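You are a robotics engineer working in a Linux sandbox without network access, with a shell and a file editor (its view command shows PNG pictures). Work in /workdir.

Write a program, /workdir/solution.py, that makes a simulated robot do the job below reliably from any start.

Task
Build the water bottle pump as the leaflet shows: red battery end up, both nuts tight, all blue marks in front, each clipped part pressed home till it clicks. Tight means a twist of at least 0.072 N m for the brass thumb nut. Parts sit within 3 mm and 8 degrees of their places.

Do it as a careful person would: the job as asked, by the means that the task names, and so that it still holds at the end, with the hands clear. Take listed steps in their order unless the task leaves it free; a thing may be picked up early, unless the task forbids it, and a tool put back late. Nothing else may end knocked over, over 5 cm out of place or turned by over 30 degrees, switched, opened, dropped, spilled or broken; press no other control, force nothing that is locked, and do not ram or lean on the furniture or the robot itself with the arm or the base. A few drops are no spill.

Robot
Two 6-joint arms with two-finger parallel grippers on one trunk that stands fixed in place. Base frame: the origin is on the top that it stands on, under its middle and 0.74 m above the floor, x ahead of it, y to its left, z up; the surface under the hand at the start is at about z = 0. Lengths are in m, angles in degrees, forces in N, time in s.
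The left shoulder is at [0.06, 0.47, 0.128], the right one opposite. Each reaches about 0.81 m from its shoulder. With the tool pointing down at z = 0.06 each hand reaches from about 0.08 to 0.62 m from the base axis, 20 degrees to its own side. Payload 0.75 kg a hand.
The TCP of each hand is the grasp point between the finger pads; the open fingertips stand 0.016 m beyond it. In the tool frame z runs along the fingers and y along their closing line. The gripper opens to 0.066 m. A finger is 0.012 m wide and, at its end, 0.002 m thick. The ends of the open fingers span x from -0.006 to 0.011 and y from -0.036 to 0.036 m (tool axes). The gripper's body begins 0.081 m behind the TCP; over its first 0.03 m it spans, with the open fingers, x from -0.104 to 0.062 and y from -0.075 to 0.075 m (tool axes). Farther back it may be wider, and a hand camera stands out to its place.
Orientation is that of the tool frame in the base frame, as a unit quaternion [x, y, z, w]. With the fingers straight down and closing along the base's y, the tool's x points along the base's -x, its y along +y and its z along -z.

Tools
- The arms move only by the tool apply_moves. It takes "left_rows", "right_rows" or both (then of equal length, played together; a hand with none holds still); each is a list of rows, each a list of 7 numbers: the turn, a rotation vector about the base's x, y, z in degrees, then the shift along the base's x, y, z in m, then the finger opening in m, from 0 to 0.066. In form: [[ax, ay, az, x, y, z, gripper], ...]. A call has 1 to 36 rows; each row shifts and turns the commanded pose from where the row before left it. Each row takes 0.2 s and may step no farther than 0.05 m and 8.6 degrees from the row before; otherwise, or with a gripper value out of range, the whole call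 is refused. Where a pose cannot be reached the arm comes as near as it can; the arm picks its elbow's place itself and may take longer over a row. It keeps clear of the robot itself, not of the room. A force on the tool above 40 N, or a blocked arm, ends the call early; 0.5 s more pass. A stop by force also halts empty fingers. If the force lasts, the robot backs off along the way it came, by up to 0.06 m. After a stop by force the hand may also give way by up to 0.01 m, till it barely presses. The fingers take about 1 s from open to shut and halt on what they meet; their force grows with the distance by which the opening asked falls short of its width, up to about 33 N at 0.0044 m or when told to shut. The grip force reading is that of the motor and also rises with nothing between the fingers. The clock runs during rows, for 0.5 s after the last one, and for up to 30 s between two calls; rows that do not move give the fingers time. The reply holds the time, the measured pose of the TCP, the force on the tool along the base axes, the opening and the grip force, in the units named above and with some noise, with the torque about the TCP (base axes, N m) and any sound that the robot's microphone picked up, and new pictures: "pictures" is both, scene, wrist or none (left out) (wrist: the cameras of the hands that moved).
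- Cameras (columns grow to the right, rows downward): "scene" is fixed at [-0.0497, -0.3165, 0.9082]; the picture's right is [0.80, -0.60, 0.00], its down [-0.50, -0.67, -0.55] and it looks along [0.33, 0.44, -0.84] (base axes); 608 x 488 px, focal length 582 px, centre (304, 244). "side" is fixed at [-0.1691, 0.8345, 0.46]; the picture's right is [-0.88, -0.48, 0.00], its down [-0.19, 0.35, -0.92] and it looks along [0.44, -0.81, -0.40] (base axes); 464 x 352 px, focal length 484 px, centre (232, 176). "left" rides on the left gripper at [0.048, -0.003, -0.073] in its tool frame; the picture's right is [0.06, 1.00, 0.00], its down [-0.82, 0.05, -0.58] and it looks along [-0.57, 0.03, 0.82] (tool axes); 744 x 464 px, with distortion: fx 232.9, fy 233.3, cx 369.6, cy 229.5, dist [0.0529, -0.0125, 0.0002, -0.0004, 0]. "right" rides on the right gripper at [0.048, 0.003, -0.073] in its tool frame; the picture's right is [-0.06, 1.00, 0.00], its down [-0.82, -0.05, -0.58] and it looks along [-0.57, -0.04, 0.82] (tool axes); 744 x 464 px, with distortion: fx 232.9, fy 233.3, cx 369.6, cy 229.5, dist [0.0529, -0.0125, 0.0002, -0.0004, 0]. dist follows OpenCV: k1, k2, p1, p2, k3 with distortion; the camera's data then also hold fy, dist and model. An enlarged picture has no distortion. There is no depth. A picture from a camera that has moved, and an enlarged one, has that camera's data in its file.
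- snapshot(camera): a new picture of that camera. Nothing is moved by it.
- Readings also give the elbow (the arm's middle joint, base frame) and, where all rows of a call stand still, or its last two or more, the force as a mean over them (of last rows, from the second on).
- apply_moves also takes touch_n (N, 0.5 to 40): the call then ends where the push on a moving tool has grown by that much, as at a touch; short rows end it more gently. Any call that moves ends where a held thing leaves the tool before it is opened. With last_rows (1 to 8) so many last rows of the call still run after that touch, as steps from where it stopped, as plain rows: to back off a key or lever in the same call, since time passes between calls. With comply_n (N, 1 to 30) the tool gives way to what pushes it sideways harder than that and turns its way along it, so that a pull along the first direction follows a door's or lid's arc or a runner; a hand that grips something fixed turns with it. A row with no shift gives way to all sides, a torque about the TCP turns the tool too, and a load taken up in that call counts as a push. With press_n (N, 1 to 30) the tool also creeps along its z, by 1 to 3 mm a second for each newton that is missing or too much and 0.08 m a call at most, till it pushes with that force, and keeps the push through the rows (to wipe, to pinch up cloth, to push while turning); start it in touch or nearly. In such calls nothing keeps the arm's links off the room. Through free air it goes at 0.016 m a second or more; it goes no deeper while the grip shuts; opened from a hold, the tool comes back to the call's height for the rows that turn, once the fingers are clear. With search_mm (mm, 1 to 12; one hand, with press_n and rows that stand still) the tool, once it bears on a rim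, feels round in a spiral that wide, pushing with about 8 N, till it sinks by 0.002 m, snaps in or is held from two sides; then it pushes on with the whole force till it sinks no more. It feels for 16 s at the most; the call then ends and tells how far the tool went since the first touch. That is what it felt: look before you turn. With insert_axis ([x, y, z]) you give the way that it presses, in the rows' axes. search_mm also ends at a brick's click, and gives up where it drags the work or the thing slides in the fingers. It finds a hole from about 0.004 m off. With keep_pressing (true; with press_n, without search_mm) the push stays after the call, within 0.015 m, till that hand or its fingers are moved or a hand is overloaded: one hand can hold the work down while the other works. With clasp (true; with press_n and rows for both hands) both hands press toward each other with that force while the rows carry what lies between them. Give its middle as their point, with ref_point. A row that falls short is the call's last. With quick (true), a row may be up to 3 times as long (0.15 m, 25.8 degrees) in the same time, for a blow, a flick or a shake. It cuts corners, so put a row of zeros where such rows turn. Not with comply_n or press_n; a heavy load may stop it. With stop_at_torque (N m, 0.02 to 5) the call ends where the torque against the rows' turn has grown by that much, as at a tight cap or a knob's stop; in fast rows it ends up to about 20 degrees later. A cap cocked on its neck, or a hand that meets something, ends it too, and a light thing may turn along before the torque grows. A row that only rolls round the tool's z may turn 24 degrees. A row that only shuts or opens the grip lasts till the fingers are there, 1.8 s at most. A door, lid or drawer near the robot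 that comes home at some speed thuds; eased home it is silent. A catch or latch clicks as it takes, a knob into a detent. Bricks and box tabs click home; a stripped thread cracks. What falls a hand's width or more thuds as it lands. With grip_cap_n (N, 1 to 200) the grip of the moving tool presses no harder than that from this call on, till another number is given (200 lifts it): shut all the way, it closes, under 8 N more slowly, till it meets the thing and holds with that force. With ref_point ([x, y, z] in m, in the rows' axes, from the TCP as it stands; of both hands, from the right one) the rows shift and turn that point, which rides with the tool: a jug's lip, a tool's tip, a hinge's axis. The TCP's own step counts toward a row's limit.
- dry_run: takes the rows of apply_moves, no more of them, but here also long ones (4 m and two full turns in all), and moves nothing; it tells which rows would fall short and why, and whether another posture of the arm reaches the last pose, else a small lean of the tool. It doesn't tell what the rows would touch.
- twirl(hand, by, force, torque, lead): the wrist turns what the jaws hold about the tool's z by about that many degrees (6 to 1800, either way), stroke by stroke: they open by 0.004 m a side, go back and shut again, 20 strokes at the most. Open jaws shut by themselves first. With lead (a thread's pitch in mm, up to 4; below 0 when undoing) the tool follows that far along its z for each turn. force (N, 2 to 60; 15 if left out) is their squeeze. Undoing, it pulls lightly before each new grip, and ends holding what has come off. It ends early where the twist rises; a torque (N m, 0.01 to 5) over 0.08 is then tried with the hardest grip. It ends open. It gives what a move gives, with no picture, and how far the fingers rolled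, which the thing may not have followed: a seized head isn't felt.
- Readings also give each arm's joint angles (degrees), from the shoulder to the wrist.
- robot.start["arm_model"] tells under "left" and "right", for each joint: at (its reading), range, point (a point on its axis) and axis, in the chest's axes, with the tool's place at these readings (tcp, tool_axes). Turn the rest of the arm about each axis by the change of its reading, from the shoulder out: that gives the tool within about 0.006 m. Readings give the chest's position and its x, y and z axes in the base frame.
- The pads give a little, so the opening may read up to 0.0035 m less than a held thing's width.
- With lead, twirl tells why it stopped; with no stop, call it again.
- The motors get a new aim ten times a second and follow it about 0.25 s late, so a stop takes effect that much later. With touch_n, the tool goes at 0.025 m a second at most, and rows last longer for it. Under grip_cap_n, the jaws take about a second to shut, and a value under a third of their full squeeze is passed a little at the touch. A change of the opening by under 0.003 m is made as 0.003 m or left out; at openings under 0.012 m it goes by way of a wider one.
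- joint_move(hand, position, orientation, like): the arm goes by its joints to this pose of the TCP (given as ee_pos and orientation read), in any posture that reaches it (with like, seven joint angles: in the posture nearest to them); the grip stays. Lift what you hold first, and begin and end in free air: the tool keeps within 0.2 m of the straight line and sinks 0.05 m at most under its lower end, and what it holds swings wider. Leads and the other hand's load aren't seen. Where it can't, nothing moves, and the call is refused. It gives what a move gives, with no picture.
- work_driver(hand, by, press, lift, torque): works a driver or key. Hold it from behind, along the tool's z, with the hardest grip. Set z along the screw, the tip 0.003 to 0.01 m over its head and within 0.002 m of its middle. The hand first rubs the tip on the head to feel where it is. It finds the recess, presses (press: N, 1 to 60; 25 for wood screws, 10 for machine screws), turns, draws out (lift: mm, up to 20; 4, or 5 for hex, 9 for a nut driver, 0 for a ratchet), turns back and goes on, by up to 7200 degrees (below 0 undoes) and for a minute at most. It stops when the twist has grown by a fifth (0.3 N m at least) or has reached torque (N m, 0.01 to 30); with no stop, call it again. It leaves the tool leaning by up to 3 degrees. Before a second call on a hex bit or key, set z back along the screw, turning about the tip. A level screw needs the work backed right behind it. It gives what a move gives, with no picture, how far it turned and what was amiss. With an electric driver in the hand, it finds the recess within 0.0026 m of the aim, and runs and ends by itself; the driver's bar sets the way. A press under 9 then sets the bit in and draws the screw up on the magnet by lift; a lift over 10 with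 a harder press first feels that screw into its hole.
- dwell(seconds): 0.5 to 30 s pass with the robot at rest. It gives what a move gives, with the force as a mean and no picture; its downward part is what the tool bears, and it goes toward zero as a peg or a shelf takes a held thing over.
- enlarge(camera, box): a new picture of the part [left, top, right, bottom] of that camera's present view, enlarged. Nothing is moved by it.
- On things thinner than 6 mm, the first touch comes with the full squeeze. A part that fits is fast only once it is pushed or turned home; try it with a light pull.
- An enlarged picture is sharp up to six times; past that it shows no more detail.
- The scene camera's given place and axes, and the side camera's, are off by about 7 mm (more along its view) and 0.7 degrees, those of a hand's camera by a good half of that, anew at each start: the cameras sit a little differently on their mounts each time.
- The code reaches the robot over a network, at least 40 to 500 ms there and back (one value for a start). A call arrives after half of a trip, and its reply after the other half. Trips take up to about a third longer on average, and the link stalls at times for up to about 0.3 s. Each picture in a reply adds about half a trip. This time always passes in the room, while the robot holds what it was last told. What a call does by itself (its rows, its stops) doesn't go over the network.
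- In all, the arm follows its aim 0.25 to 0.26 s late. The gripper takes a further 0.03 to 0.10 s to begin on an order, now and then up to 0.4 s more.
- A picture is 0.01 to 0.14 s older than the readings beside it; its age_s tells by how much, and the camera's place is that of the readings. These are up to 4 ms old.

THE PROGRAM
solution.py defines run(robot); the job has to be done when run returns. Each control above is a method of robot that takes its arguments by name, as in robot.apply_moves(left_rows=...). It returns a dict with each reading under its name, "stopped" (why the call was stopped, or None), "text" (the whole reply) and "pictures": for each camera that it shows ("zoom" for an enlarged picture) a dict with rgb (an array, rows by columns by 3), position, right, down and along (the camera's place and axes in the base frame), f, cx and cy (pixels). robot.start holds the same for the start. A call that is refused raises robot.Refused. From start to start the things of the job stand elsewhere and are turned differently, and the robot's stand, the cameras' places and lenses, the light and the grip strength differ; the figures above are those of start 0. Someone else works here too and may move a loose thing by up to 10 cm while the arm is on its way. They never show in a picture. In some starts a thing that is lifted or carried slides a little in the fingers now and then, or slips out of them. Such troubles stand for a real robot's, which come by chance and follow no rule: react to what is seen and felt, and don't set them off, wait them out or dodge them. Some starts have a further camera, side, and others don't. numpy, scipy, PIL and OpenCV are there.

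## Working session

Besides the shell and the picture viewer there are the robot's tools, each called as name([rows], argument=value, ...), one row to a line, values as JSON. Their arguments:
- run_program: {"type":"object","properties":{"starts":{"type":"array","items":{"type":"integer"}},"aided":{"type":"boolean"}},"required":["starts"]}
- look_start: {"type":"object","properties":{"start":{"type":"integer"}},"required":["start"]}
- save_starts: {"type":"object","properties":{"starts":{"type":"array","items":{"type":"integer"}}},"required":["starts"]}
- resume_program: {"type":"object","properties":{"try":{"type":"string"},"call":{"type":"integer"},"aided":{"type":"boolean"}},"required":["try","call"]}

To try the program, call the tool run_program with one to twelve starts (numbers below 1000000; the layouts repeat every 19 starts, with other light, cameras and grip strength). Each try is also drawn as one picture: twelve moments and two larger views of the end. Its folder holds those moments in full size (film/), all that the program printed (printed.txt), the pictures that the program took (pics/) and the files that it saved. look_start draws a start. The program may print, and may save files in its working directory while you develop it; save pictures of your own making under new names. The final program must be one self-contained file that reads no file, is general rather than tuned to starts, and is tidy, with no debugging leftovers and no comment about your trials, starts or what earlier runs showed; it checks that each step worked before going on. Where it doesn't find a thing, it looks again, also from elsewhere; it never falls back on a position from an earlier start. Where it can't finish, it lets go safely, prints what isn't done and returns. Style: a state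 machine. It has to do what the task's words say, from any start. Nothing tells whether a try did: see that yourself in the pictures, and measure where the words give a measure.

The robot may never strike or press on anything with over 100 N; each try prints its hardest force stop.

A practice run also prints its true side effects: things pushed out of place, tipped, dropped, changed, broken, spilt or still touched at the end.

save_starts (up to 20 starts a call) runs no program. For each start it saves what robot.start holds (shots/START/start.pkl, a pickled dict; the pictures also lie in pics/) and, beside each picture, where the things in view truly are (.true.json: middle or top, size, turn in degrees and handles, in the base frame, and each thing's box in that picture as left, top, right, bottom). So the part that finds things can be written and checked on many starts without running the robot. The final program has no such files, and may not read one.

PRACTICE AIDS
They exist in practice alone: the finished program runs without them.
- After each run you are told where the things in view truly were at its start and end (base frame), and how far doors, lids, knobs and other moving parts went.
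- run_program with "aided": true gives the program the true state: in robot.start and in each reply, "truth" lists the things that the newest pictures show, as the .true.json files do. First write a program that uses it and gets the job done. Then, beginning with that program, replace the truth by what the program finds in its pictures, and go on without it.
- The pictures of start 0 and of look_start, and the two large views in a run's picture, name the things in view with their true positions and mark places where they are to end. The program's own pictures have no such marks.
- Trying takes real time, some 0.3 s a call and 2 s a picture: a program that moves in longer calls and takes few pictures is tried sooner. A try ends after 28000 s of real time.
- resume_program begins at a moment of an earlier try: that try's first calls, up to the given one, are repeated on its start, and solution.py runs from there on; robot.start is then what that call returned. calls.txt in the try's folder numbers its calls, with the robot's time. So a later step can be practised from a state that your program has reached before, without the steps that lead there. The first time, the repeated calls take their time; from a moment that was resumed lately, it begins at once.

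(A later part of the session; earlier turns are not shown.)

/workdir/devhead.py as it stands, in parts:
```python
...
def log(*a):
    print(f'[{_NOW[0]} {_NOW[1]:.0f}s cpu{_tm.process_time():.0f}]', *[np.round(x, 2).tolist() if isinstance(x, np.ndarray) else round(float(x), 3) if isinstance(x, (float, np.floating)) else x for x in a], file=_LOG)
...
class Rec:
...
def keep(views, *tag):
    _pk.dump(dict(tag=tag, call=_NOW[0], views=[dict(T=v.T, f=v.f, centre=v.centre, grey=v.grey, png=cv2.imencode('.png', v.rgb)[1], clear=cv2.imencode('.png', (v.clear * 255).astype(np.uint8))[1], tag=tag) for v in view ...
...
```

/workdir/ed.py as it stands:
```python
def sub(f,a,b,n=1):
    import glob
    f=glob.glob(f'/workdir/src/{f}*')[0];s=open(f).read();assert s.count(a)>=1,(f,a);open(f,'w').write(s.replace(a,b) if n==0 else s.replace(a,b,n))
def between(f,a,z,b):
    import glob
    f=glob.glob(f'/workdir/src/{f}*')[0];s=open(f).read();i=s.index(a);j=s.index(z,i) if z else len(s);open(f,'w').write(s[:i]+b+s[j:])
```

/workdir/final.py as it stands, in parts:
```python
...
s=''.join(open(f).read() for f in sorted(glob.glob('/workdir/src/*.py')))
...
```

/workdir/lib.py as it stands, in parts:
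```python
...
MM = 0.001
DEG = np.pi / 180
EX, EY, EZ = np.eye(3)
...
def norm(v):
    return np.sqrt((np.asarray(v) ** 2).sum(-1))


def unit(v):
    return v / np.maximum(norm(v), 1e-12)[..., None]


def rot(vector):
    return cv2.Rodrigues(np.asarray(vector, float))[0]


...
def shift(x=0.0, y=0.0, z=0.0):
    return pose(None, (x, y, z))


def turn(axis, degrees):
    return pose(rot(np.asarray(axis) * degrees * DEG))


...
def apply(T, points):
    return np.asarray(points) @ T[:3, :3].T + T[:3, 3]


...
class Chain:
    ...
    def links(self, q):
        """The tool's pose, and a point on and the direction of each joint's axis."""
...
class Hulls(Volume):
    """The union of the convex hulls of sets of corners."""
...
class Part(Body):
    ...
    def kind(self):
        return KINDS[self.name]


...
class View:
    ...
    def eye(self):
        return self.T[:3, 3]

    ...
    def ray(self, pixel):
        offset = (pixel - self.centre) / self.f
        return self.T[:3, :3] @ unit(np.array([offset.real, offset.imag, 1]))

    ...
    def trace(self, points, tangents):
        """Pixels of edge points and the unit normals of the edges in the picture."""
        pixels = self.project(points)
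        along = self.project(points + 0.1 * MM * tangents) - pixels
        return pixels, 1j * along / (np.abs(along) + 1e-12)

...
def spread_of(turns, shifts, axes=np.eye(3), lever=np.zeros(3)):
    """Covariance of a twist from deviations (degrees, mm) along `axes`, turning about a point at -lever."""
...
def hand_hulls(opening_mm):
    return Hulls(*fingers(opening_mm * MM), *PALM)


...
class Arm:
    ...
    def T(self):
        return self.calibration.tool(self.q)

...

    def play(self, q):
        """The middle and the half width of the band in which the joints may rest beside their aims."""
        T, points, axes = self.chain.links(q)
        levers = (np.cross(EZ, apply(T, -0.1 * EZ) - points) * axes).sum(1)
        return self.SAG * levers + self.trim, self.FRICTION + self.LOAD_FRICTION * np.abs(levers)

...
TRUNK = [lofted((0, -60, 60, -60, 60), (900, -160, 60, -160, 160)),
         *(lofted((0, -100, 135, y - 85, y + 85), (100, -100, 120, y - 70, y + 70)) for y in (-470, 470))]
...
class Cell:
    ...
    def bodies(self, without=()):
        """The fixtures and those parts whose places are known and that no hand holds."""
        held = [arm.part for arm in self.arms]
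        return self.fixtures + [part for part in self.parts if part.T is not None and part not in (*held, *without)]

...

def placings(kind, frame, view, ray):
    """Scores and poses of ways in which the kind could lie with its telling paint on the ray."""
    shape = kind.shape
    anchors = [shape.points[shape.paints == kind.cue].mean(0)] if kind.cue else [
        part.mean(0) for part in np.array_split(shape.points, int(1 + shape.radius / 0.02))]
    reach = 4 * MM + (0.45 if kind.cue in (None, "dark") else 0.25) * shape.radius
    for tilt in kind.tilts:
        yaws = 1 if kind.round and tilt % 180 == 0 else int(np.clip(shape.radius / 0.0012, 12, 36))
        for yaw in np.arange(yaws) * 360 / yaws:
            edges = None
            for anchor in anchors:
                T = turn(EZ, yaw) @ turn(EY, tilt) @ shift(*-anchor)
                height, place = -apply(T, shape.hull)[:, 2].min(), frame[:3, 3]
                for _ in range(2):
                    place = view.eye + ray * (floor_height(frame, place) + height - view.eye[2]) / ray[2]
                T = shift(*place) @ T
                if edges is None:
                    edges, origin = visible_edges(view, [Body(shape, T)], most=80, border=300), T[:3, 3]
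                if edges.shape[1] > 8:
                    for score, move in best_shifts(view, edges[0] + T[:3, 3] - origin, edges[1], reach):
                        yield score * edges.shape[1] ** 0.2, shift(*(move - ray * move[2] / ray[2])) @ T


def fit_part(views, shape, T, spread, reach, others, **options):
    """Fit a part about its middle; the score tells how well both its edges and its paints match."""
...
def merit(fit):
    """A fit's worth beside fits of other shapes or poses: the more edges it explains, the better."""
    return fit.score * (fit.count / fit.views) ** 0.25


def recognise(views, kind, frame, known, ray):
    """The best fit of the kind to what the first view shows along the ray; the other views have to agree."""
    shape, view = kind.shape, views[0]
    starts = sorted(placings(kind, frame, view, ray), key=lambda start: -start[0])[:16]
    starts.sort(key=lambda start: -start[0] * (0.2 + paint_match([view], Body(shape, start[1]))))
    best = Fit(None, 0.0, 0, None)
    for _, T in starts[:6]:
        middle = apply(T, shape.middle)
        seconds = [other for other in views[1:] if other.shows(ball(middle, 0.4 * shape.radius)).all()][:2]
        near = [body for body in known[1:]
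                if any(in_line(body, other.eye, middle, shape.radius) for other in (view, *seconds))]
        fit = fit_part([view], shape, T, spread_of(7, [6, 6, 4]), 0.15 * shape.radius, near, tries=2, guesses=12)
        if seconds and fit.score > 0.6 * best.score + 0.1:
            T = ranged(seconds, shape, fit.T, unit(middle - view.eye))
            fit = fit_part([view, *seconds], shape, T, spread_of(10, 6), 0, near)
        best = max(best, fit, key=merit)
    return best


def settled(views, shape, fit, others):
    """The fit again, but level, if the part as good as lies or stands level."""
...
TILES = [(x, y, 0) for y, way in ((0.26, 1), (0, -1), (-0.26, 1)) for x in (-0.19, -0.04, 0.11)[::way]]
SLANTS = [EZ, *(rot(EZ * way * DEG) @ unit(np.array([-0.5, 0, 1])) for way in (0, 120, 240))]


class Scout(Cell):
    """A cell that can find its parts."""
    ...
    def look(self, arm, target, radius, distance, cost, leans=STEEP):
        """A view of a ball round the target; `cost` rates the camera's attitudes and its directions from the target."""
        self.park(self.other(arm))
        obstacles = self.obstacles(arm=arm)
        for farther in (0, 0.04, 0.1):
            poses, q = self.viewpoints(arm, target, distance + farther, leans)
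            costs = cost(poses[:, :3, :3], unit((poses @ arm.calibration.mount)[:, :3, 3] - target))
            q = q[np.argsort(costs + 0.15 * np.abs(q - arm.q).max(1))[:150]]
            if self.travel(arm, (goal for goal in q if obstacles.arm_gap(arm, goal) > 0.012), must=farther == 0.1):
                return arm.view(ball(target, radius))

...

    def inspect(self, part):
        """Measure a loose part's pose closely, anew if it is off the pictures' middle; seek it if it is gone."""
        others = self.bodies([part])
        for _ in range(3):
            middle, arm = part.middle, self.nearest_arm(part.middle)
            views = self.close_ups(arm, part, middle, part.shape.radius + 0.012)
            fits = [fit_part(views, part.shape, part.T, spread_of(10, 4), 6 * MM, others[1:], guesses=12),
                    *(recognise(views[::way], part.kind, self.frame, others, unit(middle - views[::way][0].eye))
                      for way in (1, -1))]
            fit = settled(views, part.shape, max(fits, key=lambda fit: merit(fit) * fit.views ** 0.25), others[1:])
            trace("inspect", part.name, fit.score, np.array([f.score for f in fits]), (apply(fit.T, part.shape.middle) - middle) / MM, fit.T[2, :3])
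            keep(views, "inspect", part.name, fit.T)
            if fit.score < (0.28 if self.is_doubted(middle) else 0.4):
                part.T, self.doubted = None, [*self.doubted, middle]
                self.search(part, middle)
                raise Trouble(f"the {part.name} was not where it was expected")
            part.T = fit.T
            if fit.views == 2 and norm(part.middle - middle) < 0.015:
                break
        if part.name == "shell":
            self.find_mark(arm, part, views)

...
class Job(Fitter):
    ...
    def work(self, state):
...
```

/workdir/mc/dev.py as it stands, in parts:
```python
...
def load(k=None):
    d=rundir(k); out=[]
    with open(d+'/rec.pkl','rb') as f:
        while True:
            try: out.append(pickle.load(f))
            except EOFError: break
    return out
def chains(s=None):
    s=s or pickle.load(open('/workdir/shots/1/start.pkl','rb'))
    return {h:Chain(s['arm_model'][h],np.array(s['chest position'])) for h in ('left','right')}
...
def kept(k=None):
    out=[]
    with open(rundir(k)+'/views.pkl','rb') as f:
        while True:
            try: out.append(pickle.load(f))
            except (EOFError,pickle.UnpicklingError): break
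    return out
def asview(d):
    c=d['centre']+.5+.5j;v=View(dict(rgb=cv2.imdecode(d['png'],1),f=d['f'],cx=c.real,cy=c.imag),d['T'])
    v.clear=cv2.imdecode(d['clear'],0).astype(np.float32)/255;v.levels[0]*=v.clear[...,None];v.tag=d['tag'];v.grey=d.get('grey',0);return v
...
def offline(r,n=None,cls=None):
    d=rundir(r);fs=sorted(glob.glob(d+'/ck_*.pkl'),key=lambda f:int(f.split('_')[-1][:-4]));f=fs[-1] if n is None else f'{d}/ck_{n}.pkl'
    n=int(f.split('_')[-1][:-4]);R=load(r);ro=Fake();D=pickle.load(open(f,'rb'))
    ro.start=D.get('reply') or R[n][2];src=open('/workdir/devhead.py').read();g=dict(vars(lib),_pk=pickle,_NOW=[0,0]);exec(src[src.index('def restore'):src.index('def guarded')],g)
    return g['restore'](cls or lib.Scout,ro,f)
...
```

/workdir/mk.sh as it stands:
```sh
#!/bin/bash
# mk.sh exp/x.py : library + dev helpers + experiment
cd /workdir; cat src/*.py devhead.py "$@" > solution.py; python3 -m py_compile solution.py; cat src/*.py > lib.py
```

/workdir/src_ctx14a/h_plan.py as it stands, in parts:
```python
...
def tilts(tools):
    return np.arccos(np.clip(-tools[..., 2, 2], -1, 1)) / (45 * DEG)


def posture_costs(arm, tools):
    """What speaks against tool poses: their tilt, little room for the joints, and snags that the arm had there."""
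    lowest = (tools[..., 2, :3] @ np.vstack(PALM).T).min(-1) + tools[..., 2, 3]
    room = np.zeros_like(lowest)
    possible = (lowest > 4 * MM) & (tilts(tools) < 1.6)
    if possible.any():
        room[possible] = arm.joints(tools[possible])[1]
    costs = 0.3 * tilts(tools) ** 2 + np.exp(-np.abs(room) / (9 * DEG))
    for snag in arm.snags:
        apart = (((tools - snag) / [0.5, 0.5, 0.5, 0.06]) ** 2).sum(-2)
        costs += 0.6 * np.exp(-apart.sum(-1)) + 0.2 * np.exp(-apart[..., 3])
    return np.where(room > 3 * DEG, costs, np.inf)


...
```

```bash
cd /workdir && export OMP_NUM_THREADS=1 OPENBLAS_NUM_THREADS=1 && cat > t42.py <<'E'
from dev import *
from scipy.optimize import minimize
D=pickle.load(open('runs/052_start139/dry.pkl','rb'))
CH=chains();H=hand_hulls(66);TR=Hulls(*TRUNK)
S=[]
for h,qs,t in D:
    q=qs[-1];c=CH[h];T,pts,ax=c.links(q)
    bad='body' in t
    if not bad and t!='every row is in reach' or q[1]<-82*DEG: continue
    P=apply(T,H.points)
    if P[:,2].min()<0: continue
    S.append((bad,P-c.shoulder*[1,1,0],rot(EZ*q[0])@rot(EY*q[1])@EZ,q,h))
y=np.array([s[0] for s in S]);P=np.array([s[1] for s in S]);U=np.array([s[2] for s in S])
def box(P,lo,hi): d=np.maximum(lo-P,P-hi);return np.where(d.max(-1)<0,d.max(-1),norm(np.maximum(d,0)))
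def feats(P,U,p):
    a=box(P,np.array([-.2,-p[1],-1]),np.array([p[0],p[1],p[2]]))
    Q=P-[0,0,.128];t=np.clip((Q*U[:,None]).sum(-1),0,.3)
    b=norm(Q-t[...,None]*U[:,None])-p[3]
    return a,b
def loss(p):
    a,b=feats(P,U,p);g=np.minimum(a.min(1)-p[4],b.min(1))
    return np.logaddexp(0,np.where(y,1,-1)*g/.006).sum()
r=minimize(loss,[.08,.1,.08,.04,.01],method='Nelder-Mead');print(r.x/MM,r.fun,len(y),y.sum())
p=r.x;a,b=feats(P,U,p);g=np.minimum(a.min(1)-p[4],b.min(1))/MM
for lo in range(-40,50,5): s=(g>=lo)&(g<lo+5);print(lo,s.sum(),y[s].sum(),end=' | ')
print()
np.set_printoptions(precision=0)
for i in np.argsort(-g*np.where(y,1,-1))[:24]: print(int(y[i]),S[i][4][0],round((a[i].min()-p[4])/MM),H.points[a[i].argmin()]/MM,P[i,a[i].argmin()]/MM,round(b[i].min()/MM),H.points[b[i].argmin()]/MM,S[i][3]/DEG)
E
python3 t42.py
```

```text
[47.53 53.04 31.56 39.15 60.76] 122.74854744447327 1037 218
-40 9 9 | -35 25 25 | -30 23 23 | -25 22 21 | -20 22 20 | -15 26 23 | -10 23 19 | -5 25 14 | 0 33 10 | 5 41 10 | 10 25 2 | 15 29 3 | 20 33 2 | 25 32 0 | 30 23 1 | 35 28 0 | 40 29 0 | 45 29 0 | 
1 l 36 [  8. -35.  16.] [ 10.  91. 120.] 33 [ 18.  47. -16.] [ 33. -25. 144.  23. 109. -83.]
1 l 46 [-23. -52. -27.] [ 54.  40. 138.] 23 [ 21. -52. -27.] [ -2. -15. 147.  32. 110.  13.]
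1 r 25 [ 8. 35. 16.] [ 10. -86. 110.] 22 [ 22. -52. -29.] [-34. -38. 148. -21. 104.  81.]
0 r 42 [-112.    7.  -88.] [ 43.  24. 134.] -22 [-113.  -28.  -95.] [ 12. -68. 159.  50.  93.  88.]
0 l 3 [-112.  -28.  -88.] [18. 62. 95.] -18 [-112.   28.  -88.] [ 51. -31. 158. -37.  83. -99.]
1 r 17 [ -3. -35.  16.] [ -7. 110.  84.] 77 [ 13. -42.  -2.] [ 60.   7. 136.  23.  93.  46.]
1 l 49 [ 66. -15. -63.] [  59. -104.  128.] 16 [13. 42. -2.] [ -67.  -10.  142.   23.  115. -125.]
1 l 16 [10. 37.  9.] [113.  36.  71.] 32 [ 25.  80. -72.] [-35. -22. 153.  31.  72. -97.]
0 l 10 [-3. 35. 16.] [ 67. -65.  99.] -16 [-37.  80. -72.] [ -65.  -75.  157.   15.   73. -137.]
1 l 30 [ 66.   8. -63.] [ 80. -88. 108.] 14 [ 17. -47. -14.] [-35.  -9. 145. -25. 108. 137.]
0 l -13 [-112.   28.  -88.] [ 86. -75.  50.] 78 [-122.   28. -145.] [-21.  -7. 153. -66.  62. -69.]
1 l 12 [-11. -42.  -2.] [113.  55.  63.] 46 [-37. -80. -72.] [  9. -25. 150.   7.  59. 122.]
0 l 19 [-112.    7.  -88.] [ 29. -58. 111.] -11 [-116.  -28. -109.] [-70. -56. 161.  49.  77.  91.]
0 l 15 [ 66.  15. -63.] [ 35.  38. 108.] -11 [  66.   15. -100.] [  5. -78. 167.  28.  62. -48.]
1 l 17 [-3. 35. 16.] [ 56. -21. 109.] 10 [14. 34. -3.] [-26. -50. 148.  -8.  96.   8.]
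1 r 60 [ 8. 35. 16.] [  3. -81. 149.] 10 [  8. -35.  16.] [-41. -26. 139. -16. 118. 109.]
1 l 9 [ 8. 35. 16.] [ 93. -55.  85.] 70 [-17.  47. -14.] [-13. -11. 138.  -8.  83. -82.]
1 l 8 [ -3. -33.  16.] [ 39. -44. 101.] 15 [ 10. -37.   9.] [-38. -23. 144.   6.  95.  21.]
1 r 9 [ 17.  80. -72.] [-32. -75.  98.] 8 [  42.   42. -148.] [-36. -47. 169. -64.  87.  19.]
0 l -7 [-37. -80. -72.] [36. 83. 75.] 14 [ -42.  -42. -175.] [ 58. -58. 170.   0.  21. 124.]
1 l 7 [ 18. -50. -20.] [ 46. 100.  81.] 26 [  25.  -80. -105.] [ 43. -48. 159.  28.  57.  16.]
1 l 10 [ 28. -59. -48.] [79. 52. 95.] 7 [  42.  -42. -134.] [-18. -64. 168.  51.  79. -39.]
1 l 10 [ 13. -42.  -2.] [ 95. -26.  84.] 7 [ 66. -15. -63.] [-38. -53. 157.  24.  75. -18.]
1 l 48 [ 28.  59. -48.] [ 74.  -1. 136.] 6 [ 25.  80. -80.] [ -69.  -48.  158.   48.   96. -152.]
```

```bash
cd /workdir && export OMP_NUM_THREADS=1 OPENBLAS_NUM_THREADS=1 && python3 - <<'E'
from ed import *
sub('h_','''    costs = 0.3 * tilts(tools) ** 2 + np.exp(-np.abs(room) / (9 * DEG))
    for snag in arm.snags:
        apart = (((tools - snag) / [0.5, 0.5, 0.5, 0.06]) ** 2).sum(-2)
        costs += 0.6 * np.exp(-apart.sum(-1)) + 0.2 * np.exp(-apart[..., 3])
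''','''    costs = 0.3 * tilts(tools) ** 2 + np.exp(-np.abs(room) / (9 * DEG)) + arm.snag_costs(tools)
''')
sub('e_','''    def play(self, q):''','''    def snag_costs(self, tools):
        """What speaks against tool poses like those at which the arm has had trouble."""
        aparts = [(((tools - snag) / [0.5, 0.5, 0.5, 0.06]) ** 2).sum(-2) for snag in self.snags]
        return sum(0.6 * np.exp(-apart.sum(-1)) + 0.2 * np.exp(-apart[..., 3]) for apart in aparts)

    def play(self, q):''')
sub('g_','''            q = q[np.argsort(costs + 0.15 * np.abs(q - arm.q).max(1))[:150]]
''','''            costs += 0.15 * np.abs(q - arm.q).max(1) + 4 * np.maximum(q[:, 2] - FOLDED, 0) + arm.snag_costs(poses)
            q = q[np.argsort(costs)[:150]]
''')
sub('g_','''for way in (0, 120, 240))]
''','''for way in (0, 120, 240))]
# An elbow bent farther than this brings the hand close to its own upper arm.
FOLDED = 150 * DEG
''')
sub('g_','''def placings(kind, frame, view, ray):''','''def ways_up(kind, leaning):
    """The ways in which a kind may lie on the floor or, if `leaning`, against something."""
    if not leaning:
        return [turn(EY, tilt) for tilt in kind.tilts]
    return [turn(EY, tilt) @ turn(EZ, spin) for tilt in range(20, 180, 20)
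            for spin in np.arange(0, 1 if kind.round else 350, 24 / np.sin(tilt * DEG))]


def placings(kind, frame, view, ray, leaning):''')
sub('g_','''    for tilt in kind.tilts:
        yaws = 1 if kind.round and tilt % 180 == 0 else''','''    for way_up in ways_up(kind, leaning):
        yaws = 1 if kind.round and abs(way_up[2, 2]) > 0.99 else''')
sub('g_','T = turn(EZ, yaw) @ turn(EY, tilt) @ shift(*-anchor)','T = turn(EZ, yaw) @ way_up @ shift(*-anchor)')
sub('g_','def recognise(views, kind, frame, known, ray):','def recognise(views, kind, frame, known, ray, leaning=False):')
sub('g_','placings(kind, frame, view, ray), key','placings(kind, frame, view, ray, leaning), key')
E
grep -n "ways_up" src/h_plan.py; ./mk.sh exp/all.py; cat > t40.py <<'E'
from dev import *
import time
c=offline('51:142',272,lib.Job)
K=[d for d in kept('51:142') if d['tag'][0]=='inspect' and d['call']>=278]
part=c.part; others=c.bodies([part])
for d in K:
    views=[asview(v) for v in d['views']]
    # the target is where the two optical axes meet
    A=sum(np.eye(3)-np.outer(r,r) for r in [v.ray(complex(*v.clear.shape[::-1])/2) for v in views]);b=sum((np.eye(3)-np.outer(r,r))@v.eye for v in views for r in [v.ray(complex(*v.clear.shape[::-1])/2)])
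    middle=np.linalg.solve(A,b);t=time.time()
    fs=[recognise(views[::w],part.kind,c.frame,others,unit(middle-views[::w][0].eye),True) for w in (1,-1)]
    print(d['call'],middle/MM,[(round(f.score,2),f.views) for f in fs],round(time.time()-t,1))
E
python3 t40.py
```

```text
82:    def rests(self, ways_up):
95:        for way_up in ways_up:
103:        shape, ways_up = self.part.shape, {}
105:            ways_up.setdefault(tuple(T[2, :3].round(2)), T)
106:        for T in self.rests(sorted(ways_up.values(), key=lambda T: ((shape.middle - shape.hull) @ T[2, :3]).max())):
278 [306.83  88.8   26.4 ] [(np.float64(0.62), 2), (np.float64(0.62), 2)] 1.9
309 [297.91  90.49  35.14] [(np.float64(0.69), 2), (np.float64(0.69), 2)] 1.8
339 [303.37  91.13  24.64] [(np.float64(0.69), 2), (np.float64(0.68), 2)] 1.7
369 [298.06  91.    34.52] [(np.float64(0.66), 2), (np.float64(0.66), 2)] 1.8
399 [303.9   90.91  23.29] [(np.float64(0.68), 2), (np.float64(0.67), 2)] 1.9
429 [304.15  90.8   22.  ] [(np.float64(0.68), 2), (np.float64(0.68), 2)] 1.7
459 [303.94  91.18  22.96] [(np.float64(0.68), 2), (np.float64(0.68), 2)] 1.9
491 [303.47  89.79  21.83] [(np.float64(0.7), 2), (np.float64(0.7), 2)] 2.0
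524 [297.78  87.49  32.56] [(np.float64(0.69), 2), (np.float64(0.69), 2)] 2.0
554 [303.87  91.23  24.94] [(np.float64(0.71), 2), (np.float64(0.7), 2)] 1.9
584 [303.44  91.29  23.95] [(np.float64(0.7), 2), (np.float64(0.7), 2)] 2.0
618 [302.85  89.49  24.02] [(np.float64(0.71), 2), (np.float64(0.71), 2)] 1.9
648 [303.42  91.04  24.61] [(np.float64(0.68), 2), (np.float64(0.68), 2)] 2.0
678 [298.87  90.9   33.22] [(np.float64(0.62), 2), (np.float64(0.62), 2)] 2.0
```

```bash
cd /workdir && export OMP_NUM_THREADS=1 OPENBLAS_NUM_THREADS=1 && python3 - <<'E'
from ed import *
sub('g_','def ways_up(kind, leaning):','def stances(kind, leaning):')
sub('g_','for way_up in ways_up(kind, leaning):','for way_up in stances(kind, leaning):')
between('g_','''            fits = [fit_part(views, part.shape, part.T, spread_of(10, 4)''','''            keep(views, "inspect"''','''            fit = self.close_fit(views, part)
            trace("inspect", part.name, fit.score, (apply(fit.T, part.shape.middle) - middle) / MM, apply(fit.T, part.shape.middle) / MM, fit.T[2, :3])
''')
sub('g_','''        others = self.bodies([part])
        for _ in range(3):
            middle, arm''','''        for _ in range(3):
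            middle, arm''')
sub('g_','''    def inspect(self, part):''','''    def close_fit(self, views, part):
        """The best fit of a part to two close views; where none is good, the part may lean against something."""
        def afresh(leaning):
            return [recognise(pair, part.kind, self.frame, others, unit(part.middle - pair[0].eye), leaning)
                    for pair in (views, views[::-1])]

        others = self.bodies([part])
        fits = [fit_part(views, part.shape, part.T, spread_of(10, 4), 6 * MM, others[1:], guesses=12), *afresh(False)]
        if not any(fit.views == 2 and fit.score > 0.45 for fit in fits):
            fits += [fit for fit in afresh(True) if fit.views == 2 and fit.score > 0.4]
        trace("fits", np.array([f.score for f in fits]))
        return settled(views, part.shape, max(fits, key=lambda fit: merit(fit) * fit.views ** 0.25), others[1:])

    def inspect(self, part):''')
E
cat > exp/drop.py <<'E'
class Dropper:
    """Test harness: opens the fingers in mid-travel now and then."""
    ODDS = dict(motor=.9, nut=.5, spacer=.3, battery=.4, key=.4, head=.3, valve=.3, ring=.3, spout=.2)
    def __init__(s, r):
        s.r = r; s.job = None
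        s.rng = np.random.default_rng(int(r.start['pictures']['scene']['rgb'].astype(int).sum()))
        s.todo = {}
    def __getattr__(s, name): return getattr(s.r, name)
    def apply_moves(s, **kw):
        arm = s.job and s.job.holder
        key = arm and arm.name + '_rows'
        if arm and key in kw and len(kw[key]) >= 8 and _sys._getframe(2).f_code.co_name == 'follow':
            i = s.job.parts.index(arm.part)
            s.todo.setdefault(i, int(s.rng.random() < s.ODDS.get(arm.part.name, 0)) + (arm.part.name == 'motor'))
            if s.todo[i] and s.rng.random() < .7:
                s.todo[i] -= 1
                k = int(s.rng.integers(2, len(kw[key]) - 1)); w = float(min(arm.width + .01, .066))
                log('DROP', arm.part.name, k, len(kw[key]))
                s.r.apply_moves(**{key: kw[key][:k - 1] + [row[:6] + [w] for row in kw[key][k - 1:k + 1]] + [[0] * 6 + [w]]})
                r = s.r.apply_moves(**{key: [[0] * 6 + [0.0]]})
                return dict(r, stopped='(test) the held thing left the tool')
        return s.r.apply_moves(**kw)
@guarded
def run(robot):
    r = Dropper(Rec(robot))
    job = r.job = Job(r)
    job.work(job.getting_ready)
E
./mk.sh exp/drop.py; python3 final.py; grep -h "inspect" runs/051_*/log.txt runs/048_*/log.txt | awk '{n[$5]++; if($6<0.45) l[$5]++} END{for(k in n) printf "%s %d/%d; ", k, l[k], n[k]}'
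```

```text
unused: ['_', 'run']
undefined: []
local unused distance {'far'}
local unused cost {'R'}
2398 lines; 0 over 120; longest 120
battery 0/24; spacer 0/46; key 0/24; nut 0/56; lid 0/24; motor 14/53; ring 0/25; circuit 0/22; spout 0/22; shell 0/63; head 1/34; valve 2/28; 
```

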